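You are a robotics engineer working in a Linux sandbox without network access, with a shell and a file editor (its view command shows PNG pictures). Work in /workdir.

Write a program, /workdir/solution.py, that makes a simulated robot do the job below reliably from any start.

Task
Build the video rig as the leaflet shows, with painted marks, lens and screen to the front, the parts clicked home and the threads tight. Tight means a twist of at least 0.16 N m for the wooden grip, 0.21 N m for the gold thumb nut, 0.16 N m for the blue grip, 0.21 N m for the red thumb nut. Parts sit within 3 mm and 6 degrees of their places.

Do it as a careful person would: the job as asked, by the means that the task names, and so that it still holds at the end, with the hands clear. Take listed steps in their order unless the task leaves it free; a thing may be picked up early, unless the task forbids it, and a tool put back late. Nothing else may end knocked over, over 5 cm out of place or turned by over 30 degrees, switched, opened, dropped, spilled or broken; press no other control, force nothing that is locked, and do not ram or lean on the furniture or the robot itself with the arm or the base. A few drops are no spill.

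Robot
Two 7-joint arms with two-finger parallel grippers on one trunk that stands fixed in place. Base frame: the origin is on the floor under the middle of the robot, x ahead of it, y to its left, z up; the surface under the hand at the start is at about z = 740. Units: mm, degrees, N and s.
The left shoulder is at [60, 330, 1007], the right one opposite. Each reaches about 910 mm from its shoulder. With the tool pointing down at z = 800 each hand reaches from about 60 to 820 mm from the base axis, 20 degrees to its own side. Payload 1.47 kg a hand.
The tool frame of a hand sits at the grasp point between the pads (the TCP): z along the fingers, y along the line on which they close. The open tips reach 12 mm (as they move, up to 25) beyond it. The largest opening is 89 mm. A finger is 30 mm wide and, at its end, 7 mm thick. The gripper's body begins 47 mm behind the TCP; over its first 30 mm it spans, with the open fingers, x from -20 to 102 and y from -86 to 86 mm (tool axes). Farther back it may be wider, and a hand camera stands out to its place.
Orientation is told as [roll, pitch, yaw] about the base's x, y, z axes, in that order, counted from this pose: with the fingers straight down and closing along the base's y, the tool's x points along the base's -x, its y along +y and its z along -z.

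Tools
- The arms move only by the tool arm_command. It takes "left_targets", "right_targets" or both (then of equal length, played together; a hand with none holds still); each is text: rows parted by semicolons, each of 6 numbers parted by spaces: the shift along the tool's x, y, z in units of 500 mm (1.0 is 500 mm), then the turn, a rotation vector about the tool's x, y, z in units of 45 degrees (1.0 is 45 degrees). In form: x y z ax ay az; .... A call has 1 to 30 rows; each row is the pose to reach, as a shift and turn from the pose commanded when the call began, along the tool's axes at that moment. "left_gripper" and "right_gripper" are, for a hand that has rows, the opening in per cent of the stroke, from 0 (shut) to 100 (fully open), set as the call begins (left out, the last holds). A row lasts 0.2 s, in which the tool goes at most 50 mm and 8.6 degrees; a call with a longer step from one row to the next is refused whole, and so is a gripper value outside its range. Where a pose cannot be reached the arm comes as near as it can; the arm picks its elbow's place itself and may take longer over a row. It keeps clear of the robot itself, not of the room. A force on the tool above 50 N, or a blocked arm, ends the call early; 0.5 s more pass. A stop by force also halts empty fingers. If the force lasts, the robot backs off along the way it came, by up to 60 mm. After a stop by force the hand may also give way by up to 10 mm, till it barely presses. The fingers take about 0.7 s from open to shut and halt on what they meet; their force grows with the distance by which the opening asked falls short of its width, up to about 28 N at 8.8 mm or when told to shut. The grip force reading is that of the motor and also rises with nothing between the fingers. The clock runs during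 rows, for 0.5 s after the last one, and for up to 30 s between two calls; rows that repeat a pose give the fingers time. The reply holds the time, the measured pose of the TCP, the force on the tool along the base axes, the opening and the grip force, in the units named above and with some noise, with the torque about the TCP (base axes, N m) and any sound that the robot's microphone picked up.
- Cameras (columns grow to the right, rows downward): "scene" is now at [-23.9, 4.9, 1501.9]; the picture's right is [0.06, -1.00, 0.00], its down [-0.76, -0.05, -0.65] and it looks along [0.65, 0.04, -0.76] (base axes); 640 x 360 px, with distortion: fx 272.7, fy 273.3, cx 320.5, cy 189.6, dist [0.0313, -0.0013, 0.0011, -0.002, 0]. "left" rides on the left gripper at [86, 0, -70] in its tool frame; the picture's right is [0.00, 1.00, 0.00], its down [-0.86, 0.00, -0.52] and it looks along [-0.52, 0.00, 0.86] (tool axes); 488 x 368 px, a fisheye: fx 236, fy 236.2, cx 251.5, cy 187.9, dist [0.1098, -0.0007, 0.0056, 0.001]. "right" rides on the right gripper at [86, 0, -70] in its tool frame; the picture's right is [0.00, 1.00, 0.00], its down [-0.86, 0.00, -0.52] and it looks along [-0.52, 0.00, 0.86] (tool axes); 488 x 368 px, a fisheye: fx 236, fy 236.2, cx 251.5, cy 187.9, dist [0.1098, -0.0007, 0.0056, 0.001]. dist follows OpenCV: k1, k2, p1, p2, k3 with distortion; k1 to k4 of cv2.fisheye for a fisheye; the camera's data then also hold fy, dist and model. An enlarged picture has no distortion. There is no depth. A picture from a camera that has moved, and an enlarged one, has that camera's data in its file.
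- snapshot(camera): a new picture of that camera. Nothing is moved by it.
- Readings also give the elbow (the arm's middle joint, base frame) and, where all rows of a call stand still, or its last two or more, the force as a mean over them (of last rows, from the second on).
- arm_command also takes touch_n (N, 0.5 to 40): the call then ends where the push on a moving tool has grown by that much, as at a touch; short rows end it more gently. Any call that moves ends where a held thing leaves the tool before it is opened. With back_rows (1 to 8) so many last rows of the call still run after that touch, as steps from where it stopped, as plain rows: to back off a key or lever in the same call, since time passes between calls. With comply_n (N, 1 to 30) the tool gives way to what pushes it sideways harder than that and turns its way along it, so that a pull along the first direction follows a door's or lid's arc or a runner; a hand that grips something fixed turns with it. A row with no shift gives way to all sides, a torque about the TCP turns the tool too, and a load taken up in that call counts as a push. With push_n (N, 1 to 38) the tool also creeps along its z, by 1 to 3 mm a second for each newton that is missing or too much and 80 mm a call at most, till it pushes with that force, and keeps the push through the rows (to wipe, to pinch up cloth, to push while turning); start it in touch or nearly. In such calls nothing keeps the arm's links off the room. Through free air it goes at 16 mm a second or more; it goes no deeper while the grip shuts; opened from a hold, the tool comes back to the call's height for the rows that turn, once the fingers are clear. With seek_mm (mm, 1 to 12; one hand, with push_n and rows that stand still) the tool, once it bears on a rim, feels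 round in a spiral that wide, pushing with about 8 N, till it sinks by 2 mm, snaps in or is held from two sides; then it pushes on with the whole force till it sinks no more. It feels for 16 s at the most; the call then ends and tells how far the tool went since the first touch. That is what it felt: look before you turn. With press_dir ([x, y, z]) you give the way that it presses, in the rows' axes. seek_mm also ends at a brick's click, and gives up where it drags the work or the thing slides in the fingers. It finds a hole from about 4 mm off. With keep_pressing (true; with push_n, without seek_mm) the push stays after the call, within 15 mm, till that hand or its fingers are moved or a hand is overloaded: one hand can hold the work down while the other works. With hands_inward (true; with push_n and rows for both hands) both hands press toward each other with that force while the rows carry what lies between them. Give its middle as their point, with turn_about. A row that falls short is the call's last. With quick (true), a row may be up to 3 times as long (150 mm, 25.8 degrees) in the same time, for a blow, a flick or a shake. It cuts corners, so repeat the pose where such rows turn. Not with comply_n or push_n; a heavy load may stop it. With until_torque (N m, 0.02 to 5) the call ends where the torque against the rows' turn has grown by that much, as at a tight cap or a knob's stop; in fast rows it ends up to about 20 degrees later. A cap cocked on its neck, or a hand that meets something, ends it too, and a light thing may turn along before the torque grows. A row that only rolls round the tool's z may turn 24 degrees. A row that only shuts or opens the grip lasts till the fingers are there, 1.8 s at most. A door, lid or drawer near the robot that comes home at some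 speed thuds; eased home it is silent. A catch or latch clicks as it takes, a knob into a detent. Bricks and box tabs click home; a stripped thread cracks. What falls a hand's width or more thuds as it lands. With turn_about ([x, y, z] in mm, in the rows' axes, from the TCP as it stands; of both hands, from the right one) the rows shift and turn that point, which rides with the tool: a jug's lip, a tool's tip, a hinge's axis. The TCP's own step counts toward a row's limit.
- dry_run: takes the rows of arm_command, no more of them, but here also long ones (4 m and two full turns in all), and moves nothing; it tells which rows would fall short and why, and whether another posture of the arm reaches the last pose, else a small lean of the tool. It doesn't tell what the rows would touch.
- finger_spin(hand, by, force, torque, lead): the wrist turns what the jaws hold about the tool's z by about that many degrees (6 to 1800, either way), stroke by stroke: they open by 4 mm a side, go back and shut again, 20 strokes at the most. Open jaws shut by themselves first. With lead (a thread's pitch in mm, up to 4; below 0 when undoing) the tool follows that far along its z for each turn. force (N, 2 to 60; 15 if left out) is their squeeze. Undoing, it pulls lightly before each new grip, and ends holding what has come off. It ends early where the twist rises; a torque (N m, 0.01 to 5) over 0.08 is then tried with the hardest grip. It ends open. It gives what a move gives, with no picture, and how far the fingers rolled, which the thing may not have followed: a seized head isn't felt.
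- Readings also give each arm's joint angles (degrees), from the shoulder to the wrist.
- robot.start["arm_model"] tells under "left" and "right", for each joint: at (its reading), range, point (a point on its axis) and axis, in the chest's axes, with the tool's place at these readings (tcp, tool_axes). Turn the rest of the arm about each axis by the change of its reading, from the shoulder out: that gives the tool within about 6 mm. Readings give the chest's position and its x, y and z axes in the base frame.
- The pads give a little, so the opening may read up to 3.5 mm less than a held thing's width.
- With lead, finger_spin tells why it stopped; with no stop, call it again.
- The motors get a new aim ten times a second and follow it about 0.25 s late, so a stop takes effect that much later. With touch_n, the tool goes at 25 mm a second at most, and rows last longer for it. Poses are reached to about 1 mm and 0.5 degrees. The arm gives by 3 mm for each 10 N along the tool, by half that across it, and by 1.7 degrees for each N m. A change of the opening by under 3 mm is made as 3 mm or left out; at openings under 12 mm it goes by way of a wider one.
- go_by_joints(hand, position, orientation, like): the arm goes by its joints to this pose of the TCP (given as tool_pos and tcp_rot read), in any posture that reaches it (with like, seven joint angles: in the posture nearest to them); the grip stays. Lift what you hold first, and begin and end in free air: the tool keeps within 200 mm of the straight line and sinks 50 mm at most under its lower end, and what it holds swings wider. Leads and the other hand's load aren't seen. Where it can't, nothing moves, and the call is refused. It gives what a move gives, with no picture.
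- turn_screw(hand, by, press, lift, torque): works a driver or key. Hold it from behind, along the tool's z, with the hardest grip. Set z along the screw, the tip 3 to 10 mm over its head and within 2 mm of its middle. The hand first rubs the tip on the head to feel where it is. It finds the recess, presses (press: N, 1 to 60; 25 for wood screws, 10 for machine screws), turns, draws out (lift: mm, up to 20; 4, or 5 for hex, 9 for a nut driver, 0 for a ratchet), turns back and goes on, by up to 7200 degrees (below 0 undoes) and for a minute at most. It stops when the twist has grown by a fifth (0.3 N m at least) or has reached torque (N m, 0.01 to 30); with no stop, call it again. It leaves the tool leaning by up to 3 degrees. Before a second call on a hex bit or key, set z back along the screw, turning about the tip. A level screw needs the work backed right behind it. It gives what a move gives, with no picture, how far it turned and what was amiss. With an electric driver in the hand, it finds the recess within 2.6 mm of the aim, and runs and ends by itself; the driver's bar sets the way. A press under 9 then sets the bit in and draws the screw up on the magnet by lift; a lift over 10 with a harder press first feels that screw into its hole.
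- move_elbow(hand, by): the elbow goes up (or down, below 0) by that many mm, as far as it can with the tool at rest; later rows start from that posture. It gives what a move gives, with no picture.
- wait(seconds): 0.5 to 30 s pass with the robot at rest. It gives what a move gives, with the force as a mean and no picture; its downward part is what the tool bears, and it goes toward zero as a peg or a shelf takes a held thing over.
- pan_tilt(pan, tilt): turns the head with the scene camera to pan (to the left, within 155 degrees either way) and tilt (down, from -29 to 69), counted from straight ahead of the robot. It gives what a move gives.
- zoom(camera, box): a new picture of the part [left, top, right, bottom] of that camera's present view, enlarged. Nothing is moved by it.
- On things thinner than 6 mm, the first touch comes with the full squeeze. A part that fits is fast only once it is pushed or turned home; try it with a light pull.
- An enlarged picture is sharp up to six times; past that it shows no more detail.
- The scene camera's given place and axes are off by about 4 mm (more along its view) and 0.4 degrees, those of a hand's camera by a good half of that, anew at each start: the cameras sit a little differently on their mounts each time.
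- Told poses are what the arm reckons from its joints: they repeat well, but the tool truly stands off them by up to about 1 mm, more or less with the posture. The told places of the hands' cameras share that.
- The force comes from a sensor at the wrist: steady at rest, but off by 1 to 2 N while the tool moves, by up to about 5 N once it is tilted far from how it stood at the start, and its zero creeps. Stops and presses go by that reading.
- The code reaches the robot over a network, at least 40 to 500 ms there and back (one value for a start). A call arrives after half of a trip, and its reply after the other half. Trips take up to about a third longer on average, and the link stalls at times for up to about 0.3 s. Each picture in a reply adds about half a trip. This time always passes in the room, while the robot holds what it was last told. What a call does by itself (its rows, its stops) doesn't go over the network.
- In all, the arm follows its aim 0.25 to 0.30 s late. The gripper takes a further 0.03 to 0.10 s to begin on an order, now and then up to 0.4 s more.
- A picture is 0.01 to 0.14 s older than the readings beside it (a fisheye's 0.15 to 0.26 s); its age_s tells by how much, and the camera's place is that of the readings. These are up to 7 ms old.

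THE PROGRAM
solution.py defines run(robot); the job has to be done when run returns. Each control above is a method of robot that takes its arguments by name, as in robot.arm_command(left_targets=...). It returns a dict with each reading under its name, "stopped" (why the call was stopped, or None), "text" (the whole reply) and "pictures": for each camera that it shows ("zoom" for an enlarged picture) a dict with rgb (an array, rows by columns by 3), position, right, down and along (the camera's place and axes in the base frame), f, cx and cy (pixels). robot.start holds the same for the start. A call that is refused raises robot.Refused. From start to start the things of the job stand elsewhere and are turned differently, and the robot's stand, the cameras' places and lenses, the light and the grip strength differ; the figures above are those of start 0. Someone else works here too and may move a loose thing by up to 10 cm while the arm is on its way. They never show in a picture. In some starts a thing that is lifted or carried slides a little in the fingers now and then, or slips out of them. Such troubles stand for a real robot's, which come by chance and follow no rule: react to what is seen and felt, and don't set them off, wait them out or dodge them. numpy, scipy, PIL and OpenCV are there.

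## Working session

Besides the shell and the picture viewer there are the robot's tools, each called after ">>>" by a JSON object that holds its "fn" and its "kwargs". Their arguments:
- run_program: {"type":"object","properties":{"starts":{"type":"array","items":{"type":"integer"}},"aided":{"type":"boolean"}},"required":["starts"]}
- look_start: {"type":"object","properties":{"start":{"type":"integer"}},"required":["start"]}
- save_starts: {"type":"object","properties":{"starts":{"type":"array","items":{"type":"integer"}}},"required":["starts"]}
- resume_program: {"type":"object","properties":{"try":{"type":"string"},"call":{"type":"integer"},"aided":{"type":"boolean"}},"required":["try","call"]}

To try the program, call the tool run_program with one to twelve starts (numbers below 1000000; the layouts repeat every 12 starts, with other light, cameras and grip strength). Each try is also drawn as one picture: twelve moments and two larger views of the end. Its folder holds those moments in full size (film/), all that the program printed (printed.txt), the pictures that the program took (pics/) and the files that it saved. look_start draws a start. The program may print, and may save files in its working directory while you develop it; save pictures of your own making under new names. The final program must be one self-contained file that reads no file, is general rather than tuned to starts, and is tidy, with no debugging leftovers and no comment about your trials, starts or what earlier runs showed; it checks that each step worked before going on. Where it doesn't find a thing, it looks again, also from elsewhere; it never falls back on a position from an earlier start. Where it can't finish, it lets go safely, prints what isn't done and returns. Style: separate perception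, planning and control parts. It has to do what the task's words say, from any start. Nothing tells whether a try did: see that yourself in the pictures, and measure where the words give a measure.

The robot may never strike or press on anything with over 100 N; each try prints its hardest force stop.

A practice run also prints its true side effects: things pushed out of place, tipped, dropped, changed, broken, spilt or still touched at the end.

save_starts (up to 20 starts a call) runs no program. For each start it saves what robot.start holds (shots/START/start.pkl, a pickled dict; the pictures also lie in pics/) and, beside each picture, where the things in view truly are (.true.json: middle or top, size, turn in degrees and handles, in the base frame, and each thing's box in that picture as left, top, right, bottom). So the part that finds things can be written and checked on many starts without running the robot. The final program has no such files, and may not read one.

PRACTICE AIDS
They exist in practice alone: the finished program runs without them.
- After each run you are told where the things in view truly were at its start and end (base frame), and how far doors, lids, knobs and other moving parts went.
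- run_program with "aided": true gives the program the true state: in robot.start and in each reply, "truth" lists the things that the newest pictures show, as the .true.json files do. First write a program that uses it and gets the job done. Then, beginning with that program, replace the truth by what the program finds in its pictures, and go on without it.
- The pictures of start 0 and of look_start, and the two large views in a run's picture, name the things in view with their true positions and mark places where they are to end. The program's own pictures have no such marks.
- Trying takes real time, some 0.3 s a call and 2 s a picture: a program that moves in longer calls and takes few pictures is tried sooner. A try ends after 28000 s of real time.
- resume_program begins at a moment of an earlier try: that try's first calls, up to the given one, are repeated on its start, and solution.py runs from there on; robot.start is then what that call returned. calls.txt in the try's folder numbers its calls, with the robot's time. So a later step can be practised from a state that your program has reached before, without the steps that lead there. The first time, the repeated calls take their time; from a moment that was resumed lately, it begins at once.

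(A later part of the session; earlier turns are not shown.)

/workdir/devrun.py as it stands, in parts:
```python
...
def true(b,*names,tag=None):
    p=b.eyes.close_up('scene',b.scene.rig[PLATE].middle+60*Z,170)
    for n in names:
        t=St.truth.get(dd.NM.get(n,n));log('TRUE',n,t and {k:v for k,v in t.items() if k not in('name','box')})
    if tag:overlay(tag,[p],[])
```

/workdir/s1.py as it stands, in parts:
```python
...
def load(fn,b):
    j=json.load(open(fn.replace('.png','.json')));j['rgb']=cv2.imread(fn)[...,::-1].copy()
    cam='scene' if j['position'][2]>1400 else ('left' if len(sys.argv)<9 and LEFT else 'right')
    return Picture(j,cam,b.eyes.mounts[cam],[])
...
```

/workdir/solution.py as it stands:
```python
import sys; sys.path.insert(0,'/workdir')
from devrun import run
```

View /workdir/start0/pics/000_scene.png

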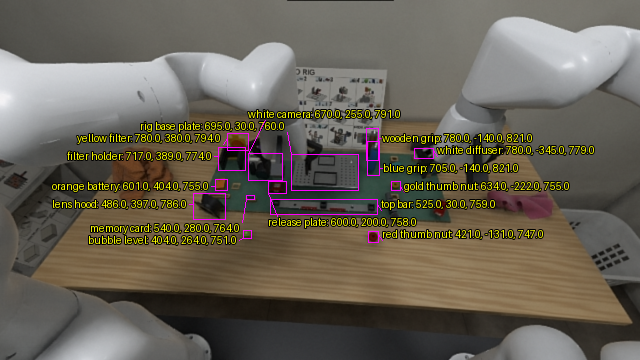

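```bash
cd /workdir; python3 - <<'E'
import json,glob
for s in range(12):
    f=glob.glob(f'shots/{s}/pics/*scene*.true.json')
    if not f: print(s,'none');continue
    d=json.load(open(f[0]))
    L=d if isinstance(d,list) else d.get('things',d)
    for t in L:
        if 'card' in json.dumps(t): print(s,t)
E
grep -n -i "card" runs/033_start41/log.txt | head -60 | cut -c1-190; cat devrun.py
```

```text
0 {'name': 'memory card', 'centre': [540.0, 280.0, 764.0], 'size': [24.0, 2.0, 32.0], 'yaw': -90.0, 'tilt': 0, 'foot_top_z': [748.0, 780.0], 'box': [246, 195, 254, 199]}
1 {'name': 'memory card', 'centre': [540.0, 280.0, 764.0], 'size': [24.0, 2.0, 32.0], 'yaw': -90.0, 'tilt': 0, 'foot_top_z': [748.0, 780.0], 'box': [269, 186, 275, 190]}
2 {'name': 'memory card', 'centre': [540.0, 280.0, 764.0], 'size': [24.0, 2.0, 32.0], 'yaw': -90.0, 'tilt': 0, 'foot_top_z': [748.0, 780.0], 'box': [243, 198, 250, 203]}
3 {'name': 'memory card', 'centre': [540.0, 330.0, 764.0], 'size': [24.0, 2.0, 32.0], 'yaw': -90.0, 'tilt': 0, 'foot_top_z': [748.0, 780.0], 'box': [220, 203, 229, 208]}
4 {'name': 'memory card', 'centre': [540.0, 230.0, 764.0], 'size': [24.0, 2.0, 32.0], 'yaw': -90.0, 'tilt': 0, 'foot_top_z': [748.0, 780.0], 'box': [273, 185, 280, 190]}
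5 {'name': 'memory card', 'centre': [540.0, 280.0, 764.0], 'size': [24.0, 2.0, 32.0], 'yaw': -90.0, 'tilt': 0, 'foot_top_z': [748.0, 780.0], 'box': [238, 202, 246, 206]}
6 {'name': 'memory card', 'centre': [540.0, 280.0, 764.0], 'size': [24.0, 2.0, 32.0], 'yaw': -90.0, 'tilt': 0, 'foot_top_z': [748.0, 780.0], 'box': [209, 188, 219, 193]}
7 {'name': 'memory card', 'centre': [540.0, 280.0, 764.0], 'size': [24.0, 2.0, 32.0], 'yaw': -90.0, 'tilt': 0, 'foot_top_z': [748.0, 780.0], 'box': [233, 197, 241, 201]}
8 {'name': 'memory card', 'centre': [540.0, 280.0, 764.0], 'size': [24.0, 2.0, 32.0], 'yaw': -90.0, 'tilt': 0, 'foot_top_z': [748.0, 780.0], 'box': [259, 183, 267, 187]}
9 {'name': 'memory card', 'centre': [535.0, 368.0, 764.0], 'size': [24.0, 2.0, 32.0], 'yaw': -90.0, 'tilt': 0, 'foot_top_z': [748.0, 780.0], 'box': [295, 174, 302, 180]}
10 {'name': 'memory card', 'centre': [540.0, 280.0, 764.0], 'size': [24.0, 2.0, 32.0], 'yaw': -90.0, 'tilt': 0, 'foot_top_z': [748.0, 780.0], 'box': [242, 197, 250, 201]}
11 {'name': 'memory card', 'centre': [540.0, 280.0, 764.0], 'size': [24.0, 2.0, 32.0], 'yaw': -90.0, 'tilt': 0, 'foot_top_z': [748.0, 780.0], 'box': [243, 201, 252, 206]}
524:593 ===== memory card
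528:597 PLAN memory card left x 2.1 lean 0/0 final cost 1.8 centre (0.0 0.0 28.6)
549:632 PLAN memory card left y 23.8 lean 0/45 HANDOVER cost 10.4 centre (0.0 0.0 2.8)
562:644 PLAN memory card left y 23.8 lean 0/45 HANDOVER cost 12.4 centre (0.0 0.0 2.8)
591:689 PLAN drag memory card left lean 0 (-18.8 -6.8 0.0)
602:699 PLAN drag memory card left lean 0 (-18.8 -6.8 0.0)
625:738 PLAN memory card right z 31.7 lean 0/0 to (396.3 -337.9 742.9) cost 16.1 centre (0.0 0.0 15.8)
638:750 PLAN memory card left z 31.7 lean 0/0 to (304.1 0.0 742.9) cost 16.1 centre (0.0 0.0 15.8)
652:764 PLAN memory card left z 31.7 lean 0/0 to (320.0 15.8 742.9) cost 16.4 centre (0.0 0.0 15.8)
666:778 PLAN memory card right z 31.7 lean 0/0 to (312.1 13.7 742.9) cost 16.4 centre (0.0 0.0 15.8)
682:796 PLAN memory card right z 31.7 lean 0/0 to (396.3 -337.9 742.9) cost 16.1 centre (0.0 0.0 15.8)
697:812 PLAN memory card left z 31.7 lean 0/0 to (304.1 0.0 742.9) cost 16.1 centre (0.0 0.0 15.8)
703:818 PLAN drag memory card left lean 0 (-6.1 -34.5 0.0)
713:828 PLAN memory card right z 31.7 lean 0/0 to (387.1 -313.7 742.9) cost 16.0 centre (0.0 0.0 15.8)
727:842 PLAN memory card left z 31.7 lean 0/0 to (304.1 0.0 742.9) cost 16.1 centre (0.0 0.0 15.8)
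741:856 PLAN memory card left z 31.7 lean 0/0 to (320.0 15.8 742.9) cost 16.3 centre (0.0 0.0 15.8)
746:862 PLAN memory card right z 31.7 lean 0/0 to (387.1 -313.7 742.9) cost 16.0 centre (0.0 0.0 15.8)
762:879 PLAN memory card left z 31.7 lean 0/0 to (304.1 0.0 742.9) cost 16.1 centre (0.0 0.0 15.8)
775:892 PLAN memory card left z 31.7 lean 0/0 to (320.0 15.8 742.9) cost 16.3 centre (0.0 0.0 15.8)
788:905 PLAN memory card right z 31.7 lean 0/0 to (387.1 -313.7 742.9) cost 18.0 centre (0.0 0.0 15.8)
804:922 PLAN memory card left z 31.7 lean 0/0 to (304.1 0.0 742.9) cost 18.1 centre (0.0 0.0 15.8)
818:936 PLAN memory card left z 31.7 lean 0/0 to (320.0 15.8 742.9) cost 18.3 centre (0.0 0.0 15.8)
845:979 PLAN memory card left z 31.7 lean 0/0 to (320.0 15.8 742.9) cost 18.3 centre (0.0 0.0 15.8)
859:993 PLAN memory card left z 31.7 lean 0/0 to (320.0 15.8 742.9) cost 18.3 centre (0.0 0.0 15.8)
891:1042 PLAN memory card right z 31.7 lean 0/0 to (387.1 -313.7 742.9) cost 16.1 centre (0.0 0.0 15.8)
904:1054 PLAN memory card left z 31.7 lean 0/0 to (304.1 0.0 742.9) cost 16.1 centre (0.0 0.0 15.8)
918:1068 PLAN memory card right z 31.7 lean 0/0 to (387.1 -313.7 742.9) cost 18.1 centre (0.0 0.0 15.8)
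932:1082 PLAN memory card left z 31.7 lean 0/0 to (304.1 0.0 742.9) cost 18.1 centre (0.0 0.0 15.8)
958:1123 PLAN memory card left z 31.7 lean 0/0 to (304.1 0.0 742.9) cost 18.1 centre (0.0 0.0 15.8)
970:1134 PLAN memory card left z 31.7 lean 0/0 to (320.0 15.8 742.9) cost 18.4 centre (0.0 0.0 15.8)
983:1147 PLAN memory card left z 31.7 lean 0/0 to (320.0 15.8 742.9) cost 18.4 centre (0.0 0.0 15.8)
995:1158 PLAN memory card right z 31.7 lean 0/0 to (387.1 -313.7 742.9) cost 16.1 centre (0.0 0.0 15.8)
1011:1175 PLAN memory card left z 31.7 lean 0/0 to (304.1 0.0 742.9) cost 16.2 centre (0.0 0.0 15.8)
1017:1181 PLAN drag memory card left lean 0 (-3.5 19.7 0.0)
1027:1191 PLAN memory card right z 31.7 lean 0/0 to (312.1 13.7 742.9) cost 16.5 centre (0.0 0.0 15.8)
1042:1207 PLAN memory card right z 31.7 lean 0/0 to (312.1 13.7 742.9) cost 18.5 centre (0.0 0.0 15.8)
1055:1219 PLAN memory card left z 31.7 lean 0/0 to (320.0 15.8 742.9) cost 20.4 centre (0.0 0.0 15.8)
1083:1265 PLAN memory card right z 31.7 lean 0/0 to (312.1 13.7 742.9) cost 20.5 centre (0.0 0.0 15.8)
1097:1279 PLAN memory card left z 31.7 lean 0/0 to (320.0 15.8 742.9) cost 20.4 centre (0.0 0.0 15.8)
1113:1297 PLAN memory card right z 31.7 lean 0/0 to (312.1 13.7 742.9) cost 22.4 centre (0.0 0.0 15.8)
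1129:1315 PLAN memory card right z 31.7 lean 0/0 to (387.1 -313.7 742.9) cost 22.1 centre (0.0 0.0 15.8)
1135:1321 PLAN drag memory card left lean 0 (-3.5 -19.7 0.0)
1146:1333 PLAN memory card left z 31.7 lean 0/0 to (304.1 0.0 742.9) cost 20.1 centre (0.0 0.0 15.8)
1159:1345 PLAN memory card left z 31.7 lean 0/0 to (320.0 15.8 742.9) cost 20.4 centre (0.0 0.0 15.8)
1186:1388 PLAN memory card right z 31.7 lean 0/0 to (387.1 -313.7 742.9) cost 18.1 centre (0.0 0.0 15.8)
1199:1400 TROUBLE in persist : no headway with the memory card
1200:1400 FAILED memory card no headway with the memory card
"""dev wrapper: logging, checkpoints, overlays. solution.py = `from devrun import run`"""
import sys,os,pickle,time,traceback,types,io
sys.path.insert(0,'/workdir')
import rig
from rig import *
import dd
CFG={};exec(open('/workdir/dev.cfg').read(),CFG)
LOG=open('log.txt','w',buffering=1)
def f1(v):return '('+' '.join('%.1f'%x for x in np.ravel(v))+')'
class St:n=0;t=0;truth={};builder=None;depth=0;short=[];z0=None
def log(*a):print(St.n,*a,file=LOG)
class Proxy:
    def __init__(s,r):s.r=r;s.start=r.start;s.Refused=r.Refused
    def __getattr__(s,name):
        def f(**k):
            try:r=getattr(s.r,name)(**k)
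            except s.r.Refused as e:St.n+=1;log('  REFUSED',name,e);raise
            St.n+=1
            for t in r.get('truth',[]) or []:St.truth[t['name']]=t
            if name in('zoom','snapshot'):return r
            if name=='dry_run':
                if 'short' in r['text']:log('  DRY',r['text'][:200],[f1(St.last[h+'_joint angles']) for h in HANDS if h+'_targets' in k])
                return r
            St.last=r
            St.t=r.get('t',St.t)
            hs=[h for h in HANDS if h+'_targets' in k or k.get('hand')==h]
            o={a:(round(b,1) if isinstance(b,float) else b) for a,b in k.items() if not a.endswith('targets') and a not in('hand','comply_n','position','orientation','like','press_dir')}
            keys=('t:','left_','right_','chest','head ')
            ex=[re.sub(r'stopped in row (\d+).*by as much.*',r'touch\1',x)[:110] for x in r['text'].split('\n') if x and not x.startswith(keys) and 'joints allow' not in x]
            for h in hs:log('  ',h[0],name[:4] if name!='arm_command' else 'r%d'%(k[h+'_targets'].count(';')+1),' '.join('%s=%s'%(a.replace(h+'_',''),b) for a,b in o.items()),f1(r[h+'_tool_pos']) if St.z0 is None else '@'+f1(r[h+'_tool_pos']-St.z0),f1(r[h+'_tcp_rot']),'F',f1(r[h+'_contact_force']),'T'+' '.join('%.2f'%x for x in r[h+'_ft_torque']) if 'push_n' in k or name=='finger_spin' else '','w',r[h+'_gripper_width'],*ex)
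            return r
        return f
class Pk(pickle.Pickler):
    def persistent_id(s,o):
        if isinstance(o,Part) and (o.name in PARTS or o is LEAFLET):return o.name
        if isinstance(o,Proxy):return '@robot'
def dump(o,fn):
    with open(fn,'wb') as f:Pk(f).dump(o)
def undump(fn,robot=None):
    class U(pickle.Unpickler):
        def persistent_load(s,n):return robot if n=='@robot' else PARTS.get(n,LEAFLET)
    return U(open(fn,'rb')).load()
def err(t):
    tr=St.truth.get(dd.NM.get(t.part.name,t.part.name))
    if not tr:return ''
    v=apply(t.pose,t.part.shape.vertices);return 'err'+f1((v.min(0)+v.max(0))/2-tr['centre'])
def desc(t):return '%s %s up%s yaw %.0f %s'%(t.part.name[:6],f1(t.middle),'('+' '.join('%.2f'%x for x in t.pose[2,:3])+')',np.degrees(np.arctan2(-t.pose[0,1],t.pose[1,1])),err(t))
def overlay(tag,pics,things):
    ims=[]
    for p in pics[:4]:
        im=dd.draw(p,things,im=(255*(p.rgb/255.)**.65).astype(np.uint8));im=dd.up(p,im) if p.camera!='scene' else im
        c=np.zeros((488,im.shape[1],3),np.uint8);c[:min(488,im.shape[0])]=im[:488];ims.append(c)
    os.makedirs('ov',exist_ok=True);cv2.imwrite('ov/%04d_%s.jpg'%(St.n,tag),np.hstack(ims)[...,::-1])
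def wrap(owner,name,after=None,before=None):
    f=getattr(owner,name)
    def g(*a,**k):
        if before:before(*a,**k)
        t=time.process_time()
        try:r=f(*a,**k)
        except Trouble as e:
            St.z0=None
            if not getattr(e,'told',0):e.told=1;log('TROUBLE in',name,':',e);St.short.append('%d %s:%s'%(St.n,name,str(e)[:60]))
            raise
        if after:after(r,*a,**k)
        return r
    setattr(owner,name,g)
def _gs(s):return {k:v for k,v in s.__dict__.items() if k!='smooth'}
Picture.__getstate__=_gs
def bare(x):return [bare(y) for y in x] if isinstance(x,list) else Thing(x.part,x.pose) if isinstance(x,Thing) else x
def keep(tag,*o):
    if CFG.get('keep'):
        os.makedirs('k',exist_ok=True)
        dump(bare(list(o))+[St.truth.get(dd.NM.get(o[0].part.name,o[0].part.name))],'k/%04d_%s.pkl'%(St.n,tag))
def a_recheck(r,thing,views,earlier,ground,others):
    pics=[v.picture for v in views]
    log(' recheck',desc(r) if r else 'NONE','moved'+f1(gap(r.pose@r.part.spins@pose(r.part.shape.middle),thing.pose@pose(r.part.shape.middle))[0].min()) +' v%d/%d'%(len(r.pictures),len(earlier)) if r else '');overlay('look',pics,[r or thing]);keep('look',thing,pics,ground,others,[v.picture for v in earlier])
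wrap(rig,'recheck',a_recheck)
def a_facing(r,thing,views,others):
    if thing.part.mark:log(' facing',f1([mark_shown(Thing(thing.part,thing.pose@T),views,others) for T in thing.part.twins]),r[1])
wrap(rig,'facing',a_facing)
def a_inhand(g,thing,tool,views,others):
    a,b=inv(tool)@thing.pose,inv(tool)@g.pose;m=thing.part.shape.middle
    log(' inhand sup %.2f seen %.0f'%(g.support,g.seen),'d',f1(apply(b,m)-apply(a,m)),f1(rotvec(b[:3,:3]@a[:3,:3].T)),'doubt',f1(g.doubt),err(g.things[0]));overlay('hand',[v.picture for v in views],g.things);keep('hand',thing,tool,[v.picture for v in views],others)
wrap(rig,'fit_in_hand',a_inhand)
def a_rig(r,scene,pics,others):log(' rig',r,f1(scene.rig[PLATE].pose[:3,3]),'%.1f'%rotvec(scene.rig[PLATE].pose[:3,:3])[2],err(scene.rig[PLATE]))
wrap(rig,'fit_rig',a_rig)
def a_pair(r,held,parent,pics,others):
    nom=parent.pose@pose(held.things[0].part.seat);seats=r@held.things[0].part.spins;S=seats[gap(seats,held.pose)[1].argmin()];d=inv(S)@held.pose
    log(' pair seat-nominal',f1((inv(nom)@r)[:3,3]),f1(rotvec((inv(nom)@r)[:3,:3])),'held-seat',f1(held.pose[:3,3]-S[:3,3]),f1(rotvec(held.pose[:3,:3]@S[:3,:3].T)))
    overlay('pair',pics,held.things+[Thing(parent.part,r@inv(pose(held.things[0].part.seat)))])
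wrap(rig,'fit_pair',a_pair)
def a_plan(tr,thing,scene,shunned,aside):
    part=thing.part
    a,b=tr.source@tr.grasp.pose,tr.target@tr.grasp.pose
    log('PLAN',part.name,tr.hand,'xyz'[np.abs(tr.grasp.pose[:3,1]).argmax()],tr.grasp.width,'lean %.0f/%.0f'%(lean(a),lean(b)),'final' if tr.final else 'HANDOVER' if tr.onward else 'aside '*aside+'to '+f1(tr.target[:3,3]),'cost %.1f'%tr.cost,'centre',f1(tr.grasp.centre))
wrap(rig,'plan_transfer',a_plan)
def b_insert(s,seat,rise,offs):St.z0=(seat@inv(s.grip.load.pose))[:3,3];log(' insert rise',rise,'tool at seat',f1(St.z0))
def a_insert(r,s,seat,rise,offs):St.z0=None;log(' inserted',r,'clicks',s.arms.clicks,'height %.1f'%s.height(seat))
wrap(Hands,'insert',a_insert,b_insert)
def a_seat(g,thing,seat,views,others,*rest):
    log(' atseat',thing.part.name,'sup %.2f col %.2f'%(g.support,colours_shown(g.things[0],views,others)) if g else 'NONE',err(g.things[0]) if g else '',St.truth.get(dd.NM.get(thing.part.name,thing.part.name),{}).get('foot_top_z'));keep('seat',thing,seat,[v.picture for v in views],others)
    if not g:overlay('seat',[v.picture for v in views],[thing])
wrap(rig,'fit_at_seat',a_seat)
wrap(Builder,'look_at_seat',lambda r,s,hand,part:log(' INSPECT',part.name,'fast',part in s.fast,f1(misfit(s.scene.loose[part],r))))
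wrap(Hands,'press_home',lambda r,*a:log(' pressed %.1f'%r,'clicks',a[0].arms.clicks),lambda s,h,tool,f:log(' press at',f1(tool[:3,3])))
for o,ns in((Hands,'go take set_down screw_on engage take_over'),(Builder,'search find_rig aim put_in put_down pick_up recover persist get_rid secure hand_over audit')):
    for n in ns.split():wrap(o,n)
wrap(rig,'colour_areas',lambda r,t,v,o:sys._getframe(2).f_code.co_name=='audit' and log(' audit',t.part.name,f1(r)))
wrap(rig,'plan_drag',lambda r,t,sc:log('PLAN drag',t.part.name,r[0],'lean %.0f'%lean(r[1]),f1(r[2])))
wrap(Builder,'recover',None,lambda s,t:t is None or isinstance(t,Trouble) or (log('TROUBLE Error',traceback.format_exc()),St.short.append('ERROR')))
rig.print=lambda *a:None
RNG=np.random.default_rng(CFG.get('seed',0));St.drops={}
_follow=Arms.follow
def follow(s,hand,poses,opening=None,rehearse=False,**o):
    g=St.builder and St.builder.hands.grip
    if rehearse and g and g.hand==hand and len(poses)>3:
        i=KIT.index(g.load.part);p=CFG.get('drop',{}).get(i,0)
        if St.drops.get(i,0)<CFG.get('most',1) and RNG.random()<p:
            St.drops[i]=St.drops.get(i,0)+1;k=RNG.integers(0,len(poses)-2)
            if k:_follow(s,hand,poses[:k],None,True)
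            log('TROUBLE forced drop',g.load.part.name,f1(St.builder.hands.held().middle))
            _follow(s,hand,poses[k:],g.grasp.width+5);return s.stay(hand,1,g.grasp.width-10)
    return _follow(s,hand,poses,opening,rehearse,**o)
Arms.follow=follow
class Stop(BaseException):pass
Arms.pressing=0.0
def check(tag):
    if tag in CFG.get('cks',('s','00','03','05','06','09','11','14','16','17','20')):dump((St.builder,St.n),'ck_%s.pkl'%tag)
    0;log('CHECKPOINT',tag,'t %.0f cpu %.0f'%(St.t,time.process_time()))
    if tag==CFG.get('until'):raise Stop()
def run(robot):
    px=Proxy(robot);t0=time.time();globals()['RNG']=np.random.default_rng([CFG.get('seed',0),int(robot.start['left_tool_pos'][0]*10)])
    try:
        if CFG.get('resume') and robot.start.get('t',1)!=0:
            b,St.n=undump(CFG['resume'],px);St.builder=b
            for k,v in Builder(b.arms,b.eyes,b.scene).__dict__.items():b.__dict__.setdefault(k,v)
            b.scene.__dict__.setdefault('lost',{})
        else:
            arms=Arms(px);eyes=Eyes(arms);St.builder=b=Builder(arms,eyes,Survey(arms,eyes).first_look())
            for t in b.scene.things():log('  found',desc(t))
            check('s')
        if 'script' in CFG:CFG['script'](b,globals())
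        else:
            if len(b.scene.rig)==1:b.clear_away(False);b.persist(PLATE,b.draw_plate_near,4)
            for i,part in enumerate(KIT):
                if part in b.scene.rig or PARTS[part.parent] not in b.scene.rig or i in CFG.get('skip',()):continue
                if part is BAR and not(KIT[9] in b.scene.rig and KIT[10] in b.scene.rig):continue
                check('%02d'%i);log('=====',part.name)
                try:b.build_in(part)
                except Trouble as e:
                    log('FAILED',part.name,e);St.short.append('FAILED '+part.name)
                    if b.hands.grip:raise
            check('20')
            if len(b.scene.rig)>20:log('===== audit');b.build()
            log('HOME',b.finish(),f1(gap(b.scene.rig[PLATE].pose,b.home)))
    except Stop:pass
    except Exception:log(traceback.format_exc());print(traceback.format_exc()[-500:])
    print('built',len(St.builder.scene.rig)-1 if St.builder else None,'calls',St.n,'real %.0f'%(time.time()-t0),'; '.join(x for x in St.short if not x[0].isdigit()),'troubles',sum(x[0].isdigit() for x in St.short))
def true(b,*names,tag=None):
    p=b.eyes.close_up('scene',b.scene.rig[PLATE].middle+60*Z,170)
    for n in names:
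        t=St.truth.get(dd.NM.get(n,n));log('TRUE',n,t and {k:v for k,v in t.items() if k not in('name','box')})
    if tag:overlay(tag,[p],[])
```

```bash
cd /workdir; sed -n 528,640p runs/033_start41/log.txt | cut -c1-175; grep -n "z_script\|def script" -r runs/027*/ 2>/dev/null | head -3; ls runs | tail -30
```

```text
597 PLAN memory card left x 2.1 lean 0/0 final cost 1.8 centre (0.0 0.0 28.6)
599    l r15 gripper=14.7 (539.3 278.6 859.3) (0.0 0.0 90.5) F (0.1 0.7 -0.9)  w 12.7 stops so far: 1, the hardest at 55 N
601  recheck memory (540.2 279.4 765.7) up(0.00 -0.00 1.00) yaw -0 err(0.2 -0.6 1.7) moved(1.0) v6/4
601  facing (0.9 0.7) 2
602    l r1  (540.3 279.6 837.6) (-0.2 0.0 89.9) F (0.3 1.1 -0.7)  w 12.7 stops so far: 1, the hardest at 55 N
603    l r8 touch_n=4 (539.8 279.3 799.4) (-0.1 0.0 89.9) F (0.7 1.3 -0.7)  w 12.7 stops so far: 1, the hardest at 55 N
604    l r1 gripper=0.0 (540.4 279.4 800.1) (0.1 0.0 89.9) F (0.6 1.5 -0.9)  w 2.3 stops so far: 1, the hardest at 55 N
605    l r4 touch_n=5.0 (539.8 279.6 828.3) (0.1 0.0 89.9) F (0.7 1.4 -0.9)  w 2.3 stops so far: 1, the hardest at 55 N
607    l r15  (583.7 157.2 948.1) (0.2 -0.1 89.9) F (0.2 1.2 -1.2)  w 0.0 heard: thud stops so far: 1, the hardest at 55 N stopped in row 8 (left hand): the held thing left th
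607 TROUBLE in go : it slipped out of the fingers
609    l r11 gripper=100.0 (546.6 144.4 983.7) (-0.1 -5.6 19.9) F (0.9 1.1 -0.7)  w 88.8 stops so far: 1, the hardest at 55 N
612    l r26 gripper=100.0 (505.3 274.8 932.4) (35.5 22.0 -168.4) F (0.3 0.8 -1.0)  w 88.8 stops so far: 1, the hardest at 55 N
614    l r3  (502.2 284.7 928.7) (41.5 14.9 -157.2) F (0.5 0.8 -1.3)  w 88.8 stops so far: 1, the hardest at 55 N
617    l r19 gripper=100.0 (557.8 14.4 934.6) (-0.2 44.1 -100.2) F (2.7 0.0 0.2)  w 88.8 stops so far: 1, the hardest at 55 N
620    l r18  (299.4 620.5 1058.6) (0.2 0.0 -130.0) F (0.7 1.7 -0.7)  w 88.8 stops so far: 1, the hardest at 55 N
623    l r14 gripper=100.0 (567.4 228.6 863.7) (0.0 -6.0 140.3) F (0.6 1.5 -1.0)  w 88.8 stops so far: 1, the hardest at 55 N
626    l r26 gripper=100.0 (630.3 251.1 844.5) (-32.4 -6.1 -50.8) F (-1.0 2.2 -1.7)  w 88.8 stops so far: 1, the hardest at 55 N
628    l r2  (632.9 252.6 844.3) (-33.7 -3.3 -45.5) F (-1.5 1.9 -1.5)  w 88.8 stops so far: 1, the hardest at 55 N
631    l r16  (300.1 618.5 1061.9) (-0.4 -0.1 -129.9) F (0.3 1.3 -1.3)  w 88.8 stops so far: 1, the hardest at 55 N
632  recheck memory (576.1 222.1 750.6) up(1.00 -0.00 0.00) yaw 179 err(0.1 0.1 1.6) moved(0.6) v7/4
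632  facing (1.0 -1.0) 2
632 PLAN memory card left y 23.8 lean 0/45 HANDOVER cost 10.4 centre (0.0 0.0 2.8)
634    l r15 gripper=39.1 (563.9 221.7 836.3) (-0.1 0.3 178.7) F (0.6 1.7 -1.1)  w 34.5 stops so far: 1, the hardest at 55 N
636  recheck memory (576.3 222.1 750.7) up(1.00 0.00 0.00) yaw 179 err(0.3 0.1 1.7) moved(0.2) v7/7
636  facing (1.0 -1.0) 2
637    l r1  (563.4 222.4 813.5) (-0.1 -0.2 179.2) F (0.5 1.3 -0.9)  w 34.5 stops so far: 1, the hardest at 55 N
638    l r7 touch_n=4 (563.9 222.6 781.4) (0.4 -0.2 178.7) F (0.6 1.4 -1.0)  w 34.5 stops so far: 1, the hardest at 55 N
639    l r11 touch_n=2 (562.8 222.1 773.4) (-0.1 0.3 179.2) F (0.5 1.4 -0.3)  w 34.5 stops so far: 1, the hardest at 55 N touch10
640    l r4 push_n=8 (563.1 221.9 773.2) (-0.1 0.2 179.2) F (-2.0 2.5 8.0) T-0.19 0.29 -0.02 w 34.8 stops so far: 1, the hardest at 55 N
641    l r1 gripper=15.5 (564.8 220.9 775.6) (0.0 0.7 179.2) F (-1.5 1.3 11.2)  w 14.0 stops so far: 1, the hardest at 55 N
642    l r1  (564.1 221.0 776.0) (0.0 0.5 179.2) F (1.1 0.4 3.1)  w 14.0 stops so far: 1, the hardest at 55 N
643    l r1 gripper=31.5 (563.9 221.1 776.0) (0.0 0.5 179.2) F (0.6 1.2 -1.4)  w 27.9 stops so far: 1, the hardest at 55 N
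643 TROUBLE in take : the fingers did not find it as thick as it is
644    l r3  (561.6 222.7 817.5) (0.0 0.1 179.2) F (0.5 1.5 -1.3)  w 27.9 stops so far: 1, the hardest at 55 N
644 PLAN memory card left y 23.8 lean 0/45 HANDOVER cost 12.4 centre (0.0 0.0 2.8)
646    l r2 gripper=39.1 (563.3 221.3 835.4) (0.0 0.1 179.2) F (0.6 1.5 -1.1)  w 35.2 stops so far: 1, the hardest at 55 N
648  recheck memory (575.6 219.6 750.8) up(1.00 0.00 0.00) yaw 179 err(0.6 -0.4 1.8) moved(2.6) v7/7
648  facing (1.0 -1.0) 2
649    l r1  (563.5 219.9 813.9) (0.0 0.1 178.7) F (0.5 0.9 -1.4)  w 35.2 stops so far: 1, the hardest at 55 N
650    l r7 touch_n=4 (562.1 220.2 781.2) (0.0 0.0 179.2) F (0.3 1.1 -1.2)  w 35.2 stops so far: 1, the hardest at 55 N
651    l r11 touch_n=2 (562.0 220.2 773.1) (0.0 0.0 179.2) F (0.4 1.4 -0.7)  w 35.2 stops so far: 1, the hardest at 55 N touch10
652    l r4 push_n=8 (562.2 220.0 773.0) (-0.1 0.0 179.2) F (-4.6 2.8 9.2) T-0.17 0.21 0.02 w 35.6 stops so far: 1, the hardest at 55 N
653    l r1 gripper=15.5 (563.4 218.6 773.8) (0.1 0.2 179.0) F (-1.7 0.2 8.3)  w 24.1 stops so far: 1, the hardest at 55 N
654    l r1  (562.4 220.2 773.8) (0.0 0.1 179.0) F (0.8 1.3 -0.4)  w 24.1 stops so far: 1, the hardest at 55 N
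655    l r4 touch_n=5.0 (562.5 220.4 802.1) (0.0 0.1 179.0) F (0.3 1.1 -1.5)  w 24.1 stops so far: 1, the hardest at 55 N
657    l r18  (450.0 48.1 923.0) (0.4 45.3 90.5) F (-0.8 1.7 -2.0)  w 24.1 stops so far: 1, the hardest at 55 N
659  inhand sup 0.92 seen 151 d (1.0 -0.3 1.0) (0.1 1.3 -0.3) doubt (0.5 0.3 0.5 0.7 0.8 0.6) err(0.4 -0.1 1.4)
661    r r17 gripper=14.7 (425.8 -142.5 996.3) (-35.7 -5.7 173.5) F (-0.5 -0.2 -0.1)  w 12.7 heard: thud stops so far: 1, the hardest at 55 N stopped in row 14 (left hand): th
661 TROUBLE in go : it slipped out of the fingers
663    r r14  (299.3 -620.0 1059.8) (-0.1 0.0 129.8) F (-0.5 0.0 0.4)  w 12.7 stops so far: 1, the hardest at 55 N
665    l r12 gripper=100.0 (470.5 -12.0 983.5) (-0.2 -5.9 120.1) F (0.8 1.3 -1.3)  w 88.8 stops so far: 1, the hardest at 55 N
668    l r26 gripper=100.0 (495.8 116.4 960.6) (-19.6 -16.0 -70.8) F (-1.2 1.7 -2.1)  w 88.8 stops so far: 1, the hardest at 55 N
671    l r17 gripper=100.0 (322.4 14.6 947.8) (24.8 29.9 -129.5) F (2.3 -0.2 -0.8)  w 88.8 stops so far: 1, the hardest at 55 N
674    l r20  (299.1 620.4 1058.2) (0.1 -0.1 -129.9) F (0.3 1.3 -1.2)  w 88.8 stops so far: 1, the hardest at 55 N
677    r r17 gripper=100.0 (530.5 -71.4 876.3) (0.2 -6.0 160.0) F (-0.4 -0.1 0.2)  w 88.4 stops so far: 1, the hardest at 55 N
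680    r r25 gripper=100.0 (521.5 -134.2 858.6) (32.9 0.5 -39.9) F (-0.7 0.0 -0.2)  w 88.4 stops so far: 1, the hardest at 55 N
682    r r2  (520.9 -137.0 857.9) (34.2 -3.3 -35.0) F (-0.2 0.1 0.2)  w 88.4 stops so far: 1, the hardest at 55 N
685    r r24  (340.0 -536.8 1026.2) (-5.5 2.1 163.7) F (0.3 -0.3 0.1)  w 88.4 stops so far: 1, the hardest at 55 N
687    r r6  (301.6 -620.4 1061.2) (0.1 -0.2 130.1) F (-0.1 0.3 0.1)  w 88.4 stops so far: 1, the hardest at 55 N
688    r go_b  (299.9 -619.9 1059.8) (-0.1 -0.2 129.8) F (0.0 0.0 -0.2)  w 88.4 stops so far: 1, the hardest at 55 N
689  recheck memory (542.0 -74.8 763.8) up(1.00 -0.00 -0.01) yaw -116 err(0.0 0.2 1.8) moved(0.7) v7/4
689  facing (1.0 -1.0) 2
689 TROUBLE in plan_transfer : no grasp is free
689 PLAN drag memory card left lean 0 (-18.8 -6.8 0.0)
691    l r23 gripper=0.0 (540.3 -74.2 829.4) (-0.1 -0.1 -180.0) F (0.4 1.2 -1.6)  w 0.0 stops so far: 1, the hardest at 55 N
692    l r4 touch_n=3 (540.8 -74.3 796.6) (-0.1 -0.2 -179.9) F (0.6 1.2 -1.4)  w 0.0 stops so far: 1, the hardest at 55 N
693    l r8 touch_n=2 (540.9 -74.3 788.5) (0.3 0.3 -179.9) F (0.5 1.5 -0.6)  w 0.0 stops so far: 1, the hardest at 55 N touch8
694    l r4 push_n=4 (541.3 -74.7 788.2) (0.5 0.5 -180.0) F (0.1 1.6 3.8) T-0.17 0.14 0.01 w 0.0 stops so far: 1, the hardest at 55 N
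695    l r6 push_n=4 (524.8 -80.3 788.3) (0.5 0.7 -179.9) F (3.2 2.1 4.9) T-0.18 0.09 0.01 w 0.0 stops so far: 1, the hardest at 55 N
696    l r6 push_n=1 (523.3 -80.6 788.5) (0.3 0.3 -180.0) F (0.8 1.8 1.4) T-0.19 0.13 0.01 w 0.0 stops so far: 1, the hardest at 55 N
697    l r4  (522.1 -80.2 846.9) (0.2 0.2 -180.0) F (0.8 1.3 -1.7)  w 0.0 stops so far: 1, the hardest at 55 N
699  recheck memory (524.6 -82.0 763.4) up(1.00 0.01 0.01) yaw -116 err(-0.4 -1.0 1.4) moved(1.5) v2/0
699  facing (0.9 -0.9) 2
699 TROUBLE in plan_transfer : no grasp is free
699 PLAN drag memory card left lean 0 (-18.8 -6.8 0.0)
701    l r2 gripper=0.0 (527.0 -83.1 829.8) (0.1 0.0 -179.9) F (0.8 1.3 -1.1)  w 0.0 stops so far: 1, the hardest at 55 N
702    l r5 touch_n=3 (526.3 -82.3 796.2) (0.1 0.0 -180.0) F (0.9 1.5 -1.3)  w 0.0 stops so far: 1, the hardest at 55 N
703    l r8 touch_n=2 (525.8 -82.7 788.6) (0.1 0.0 -180.0) F (0.6 1.3 -0.8)  w 0.0 stops so far: 1, the hardest at 55 N touch8
704    l r4 push_n=4 (526.5 -83.3 788.5) (0.3 0.2 -180.0) F (0.1 1.5 4.0) T-0.17 0.09 0.02 w 0.0 stops so far: 1, the hardest at 55 N
705    l r6 push_n=4 (509.7 -89.4 788.2) (0.0 0.2 179.7) F (2.2 1.9 3.2) T-0.16 0.02 0.02 w 0.0 stops so far: 1, the hardest at 55 N
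706    l r6 push_n=1 (508.4 -89.3 788.4) (0.0 0.0 179.7) F (1.3 1.3 1.2) T-0.22 0.03 0.02 w 0.0 stops so far: 1, the hardest at 55 N
707    l r4  (507.0 -88.9 845.4) (-0.2 -0.2 179.6) F (0.7 1.2 -1.8)  w 0.0 stops so far: 1, the hardest at 55 N
709  recheck NONE 
709  recheck NONE 
711    l r21  (296.3 619.3 1060.3) (0.0 0.2 -129.8) F (0.6 1.2 -1.3)  w 0.0 stops so far: 1, the hardest at 55 N
713    r r19 gripper=100.0 (513.0 -49.9 983.7) (-0.2 -5.9 -100.0) F (0.1 0.2 -0.1)  w 88.4 stops so far: 1, the hardest at 55 N
716    r r26 gripper=100.0 (464.2 40.5 939.4) (-10.3 40.0 90.3) F (0.2 -0.4 0.1)  w 88.4 stops so far: 1, the hardest at 55 N
718    r r2  (462.5 44.4 937.6) (-16.3 40.2 81.7) F (0.0 -0.3 0.3)  w 88.4 stops so far: 1, the hardest at 55 N
721    r r19 gripper=100.0 (477.0 -212.8 947.1) (-34.3 -2.9 154.9) F (0.4 0.1 0.0)  w 88.4 stops so far: 1, the hardest at 55 N
724    r r13  (300.7 -620.8 1060.6) (0.3 0.1 129.9) F (-0.3 0.1 0.4)  w 88.4 stops so far: 1, the hardest at 55 N
727    r r21 gripper=100.0 (470.1 -121.0 866.3) (0.7 -5.3 -67.4) F (-0.3 -0.4 0.2)  w 88.4 stops so far: 1, the hardest at 55 N
729    r r2  (478.0 -96.9 857.3) (0.0 -5.7 -59.8) F (-0.2 0.4 0.1)  w 88.4 stops so far: 1, the hardest at 55 N
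732    r r26 gripper=100.0 (405.5 -33.9 812.1) (-10.2 39.9 130.4) F (-0.6 -0.1 -0.1)  w 88.4 stops so far: 1, the hardest at 55 N
734    r r2  (402.7 -31.9 809.5) (-16.0 40.1 122.1) F (-0.3 0.0 0.3)  w 88.4 stops so far: 1, the hardest at 55 N
737    r r22  (297.6 -620.3 1059.3) (0.0 0.1 129.6) F (0.3 0.1 -0.2)  w 88.4 stops so far: 1, the hardest at 55 N
738  recheck memory (474.4 -88.0 742.6) up(1.00 0.00 0.00) yaw -93 err(-0.6 1.0 1.6) moved(0.5) v7/4
738  facing (1.0 -1.0) 2
738 PLAN memory card right z 31.7 lean 0/0 to (396.3 -337.9 742.9) cost 16.1 centre (0.0 0.0 15.8)
740    r r17 gripper=48.0 (472.4 -85.9 828.2) (0.0 0.0 177.5) F (0.2 0.3 -0.2)  w 42.4 stops so far: 1, the hardest at 55 N
742  recheck memory (474.6 -88.4 743.0) up(1.00 0.00 0.00) yaw -93 err(-0.4 0.6 2.0) moved(0.6) v7/7
742  facing (1.0 -1.0) 2
743    r r1  (474.2 -88.9 805.2) (0.0 0.0 177.1) F (-0.2 -0.2 -0.2)  w 42.4 stops so far: 1, the hardest at 55 N
744    r r7 touch_n=4 (475.0 -87.7 772.8) (0.0 0.0 177.1) F (-0.2 -0.1 0.3)  w 42.4 stops so far: 1, the hardest at 55 N
745    r r11 touch_n=2 (475.0 -88.3 763.8) (-0.1 0.0 177.0) F (0.0 -0.1 0.1)  w 42.4 stops so far: 1, the hardest at 55 N touch11
746    r r4 push_n=8 (475.2 -88.0 763.6) (0.0 0.0 177.1) F (-2.0 -1.1 7.7) T-0.07 0.03 -0.02 w 42.8 stops so far: 1, the hardest at 55 N
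747    r r1 gripper=24.4 (476.0 -87.7 767.8) (-0.2 0.1 177.2) F (0.0 0.2 2.1)  w 17.6 stops so far: 2, the hardest at 55 N stopped in row 1 (right hand): the force on the tool
748    r r1  (475.9 -87.8 770.6) (-0.1 0.1 177.2) F (-0.7 -0.1 -0.2)  w 22.0 stops so far: 2, the hardest at 55 N
749    r r1 gripper=40.4 (476.0 -87.6 770.7) (-0.2 0.1 177.2) F (-0.5 -0.2 -0.3)  w 36.0 stops so far: 2, the hardest at 55 N
749 TROUBLE in take : the fingers did not find it as thick as it is
750    r r4  (475.5 -88.1 816.1) (-0.2 0.2 177.2) F (0.3 0.1 -0.5)  w 36.0 stops so far: 2, the hardest at 55 N
750 PLAN memory card left z 31.7 lean 0/0 to (304.1 0.0 742.9) cost 16.1 centre (0.0 0.0 15.8)
752    r r17  (299.6 -619.7 1060.4) (0.1 0.1 129.9) F (0.0 0.2 0.5)  w 36.0 stops so far: 2, the hardest at 55 N
754    l r21 gripper=48.0 (474.9 -88.1 826.8) (-0.2 0.1 177.1) F (1.1 1.7 -1.8)  w 42.0 stops so far: 2, the hardest at 55 N
025_start20
025_start22
026_start20
026_start22
027_start20
027_start22
028_start24
028_start25
028_start26
028_start27
029_start28
029_start29
029_start30
029_start37
030_start31
030_start32
030_start33
030_start34
031_start33
031_start35
031_start40
031_start44
032_start48
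032_start49
032_start50
032_start51
033_start41
033_start42
033_start43
033_start46
```

```bash
cd /workdir; cat src/c_robot.py; grep -n "card_model" -A8 src/b_parts.py | head -24; head -c 1500 runs/027_start20/printed.txt; grep -v "^[0-9]*    [lr] " runs/027_start20/log.txt | tail -30 | cut -c1-160
```

```text
# ======================================================================================================
# The robot's build
# ======================================================================================================

DOWN = np.diag([-1.0, 1.0, -1.0])       # the tool's axes at roll, pitch and yaw 0
SIDE = {"left": 1, "right": -1}
OTHER = {"left": "right", "right": "left"}
STROKE = 89.0
ARM_LENGTH, HAND_LENGTH, WRIST_OFFSET = 648.8, 247.0, 76.0
HAND_CAMERA = pose((86, 0, -70), np.array([[0, 1, 0], [-0.8555, 0, -0.5178], [-0.5178, 0, 0.8555]]).T)


def shoulder(hand):
    return np.array([60.0, 330.0 * SIDE[hand], 1007.0])


def upright_tool(position, yaw):
    """The tool pointing straight down."""
    return pose(position, rot(np.multiply.outer(yaw, Z)) @ DOWN)


def lean(T):
    return angle(T[..., :3, 2], -Z)


def posture(hand, T):
    """For tool poses: how much farther the arm could stretch, the roll of its last joint, and its wrist."""
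    away = np.einsum("...ji,...j", T[..., :3, :3], T[..., :3, 3] - shoulder(hand))
    radial = np.hypot(away[..., 0], away[..., 1])
    slack = ARM_LENGTH - np.hypot(away[..., 2] - HAND_LENGTH, radial - WRIST_OFFSET)
    local = -WRIST_OFFSET * unit(away * [1, 1, 0]) - HAND_LENGTH * Z
    wrist = T[..., :3, 3] + np.einsum("...ij,...j", T[..., :3, :3], local)
    return slack, np.degrees(np.arctan2(away[..., 1], away[..., 0])), wrist


def reaches(hand, T, slack=12.0, roll=152.0):
    spare, turn, wrist = posture(hand, T)
    apart = np.linalg.norm((wrist - shoulder(OTHER[hand]))[..., :2], axis=-1) > 245 + slack
    apart &= (wrist[..., 0] > 130) | (np.abs(wrist[..., 1]) > 400)
    return (spare > slack) & (spare < 400) & (np.abs(turn) < roll) & (wrist[..., 2] > 880) & (lean(T) < 92) & apart


def fingertip(opening):
    """How far the fingertips reach beyond the tool's origin."""
    return 25.3 - 55 * (1 - np.sqrt(1 - ((np.minimum(opening, STROKE) / 2 - 9) / 55) ** 2))


def finger_boxes(opening):
    """The fingers and the palm as boxes (low and high corner) in the half y > 0 of the tool's frame."""
    tip, half, knee = fingertip(opening), opening / 2, 51 + 0.42 * opening
    return np.array([[(-15, half, tip - 40), (15, half + 6.5, tip)],
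                     [(-7.5, half, tip - 40), (7.5, half + 12.5, tip - 8.5)],
                     [(-14, half + 1.5, tip - 60), (14, half + 16, tip - 38)],
                     [(-14, -1, -62), (14, half + 2, tip - 58)],
                     [(-8, half + 12, -90), (8, (half + 16 + knee) / 2, tip - 48)],
                     [(-8, half + 12, -90), (8, knee, -32 - 0.3 * opening)],
                     [(-22, -1, -150), (22, 52, -45)]])


def hand_boxes(opening):
    """The whole hand with its camera and flange."""
    return np.vstack([finger_boxes(opening),
                      [[(-37, -1, -150), (37, 52, -75)], [(-57, -1, -118), (-30, 22, -80)], [(70, -1, -100), (112, 15, -60)],
                       [(30, -1, -122), (86, 15, -85)], [(-42, -1, -290), (42, 42, -150)]]])
62:def card_model(size, colour):
63-    return box(span(size[0]), span(size[1]), (0, size[2]), colour)
64-
65-
66-def tabbed_model(size, tab, colour):
67:    return card_model(size, colour) + box(span(size[0]), span(tab[0]), (size[2], tab[1]), colour)
68-
69-
70-def filter_model(colour):
71-    glass = disc(0, (0, 39.6), -2.5, 25.3, None) + disc(0, (0, 39.6), 2.5, 25.3, None)
72-    return tabbed_model((4.8, 63.6, 73.4), (25.5, 91.4), colour) + glass
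73-
74-
75-def hood_model():
--
231:    Part("orange battery", card_model(ORANGE, "orange"), "camera", (4, 37, 35.7), 29.3,
232-         turns=2, press=(0, 0, 44), mark=label(ORANGE)),
233-    Part("bubble level", level_model(), "camera", (1, 0, 80), 6, turns=4, press=(0, 0, 22)),
234:    Part("memory card", card_model(CARD, "blue"), "camera", (4, -38, 44.7), 20.3,
235-         turns=2, press=(0, 0, 32), mark=label(CARD)),
236-    Part("purple filter", filter_model("purple"), "filter holder", (17, 0, 8), 70, "slide", turns=2, press=(0, 0, 92)),
237-    Part("yellow filter", filter_model("yellow"), "filter holder", (-0.8, 0, 8), 70, "slide", turns=2, press=(0, 0, 92)),
238-    Part("lens hood", hood_model(), "filter holder", (-18.2, 0, 8), 70, "slide",
239-         press=(0, 0, 86), tender=[(0, -38.0)], give=1.3),
built 0 calls 488 real 609  troubles 0
312  facing (1.0 -1.0) 2
329 EXP 8 0 0 held 20.0 w 24.0 F 1.9
333  recheck memory (406.4 285.6 740.7) up(1.00 0.00 0.00) yaw 86  moved(0.9) v7/7
333  facing (1.0 -1.0) 2
350 EXP 8 2 -20 held 20.0 w 24.0 F 16.0
354  recheck memory (408.8 285.7 741.1) up(1.00 0.00 -0.00) yaw 85  moved(2.4) v7/7
354  facing (1.0 -0.6) 2
371 EXP 8 10 0 held 17.5 w 24.0 F 25.5
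375  recheck memory (403.0 286.0 740.7) up(1.00 0.00 0.00) yaw 85  moved(5.9) v7/7
375  facing (1.0 -0.4) 2
386 EXP 8 2 0 held 2.5 w 24.0 F 15.8
390  recheck memory (404.3 285.7 740.6) up(1.00 0.00 0.00) yaw 85  moved(1.3) v7/7
390  facing (1.0 -0.4) 2
407 EXP 8 0.6 0 held 20.0 w 24.0 F 2.8
411  recheck memory (406.6 284.8 740.7) up(1.00 0.00 0.00) yaw 85  moved(2.5) v7/7
411  facing (1.0 -0.6) 2
426 EXP 20 2 0 held 12.5 w 24.0 F 17.2
430  recheck memory (406.6 284.7 740.8) up(1.00 0.00 0.00) yaw 85  moved(0.1) v7/7
430  facing (1.0 -1.0) 2
440 EXP 8 2 4 held 0 w 22.7 F 0.7
444  recheck memory (410.0 284.2 740.7) up(1.00 0.00 0.00) yaw 84  moved(3.5) v2/7
444  facing (0.9 -0.9) 2
461 EXP 8 0 0 held 20.0 w 23.2 F 0.0
465  recheck NONE 
465  recheck memory (399.7 283.3 755.8) up(-0.06 1.00 -0.01) yaw -107  moved(18.3) v2/2
465  facing (0.7 -0.7) 2
484 EXP 8 2 -20 held 20.0 w 22.1 F 0.0
488  recheck NONE 
488  recheck memory (400.3 284.7 751.8) up(0.00 1.00 0.00) yaw 79  moved(4.3) v4/2
488  facing (0.8 -0.4) 2
```

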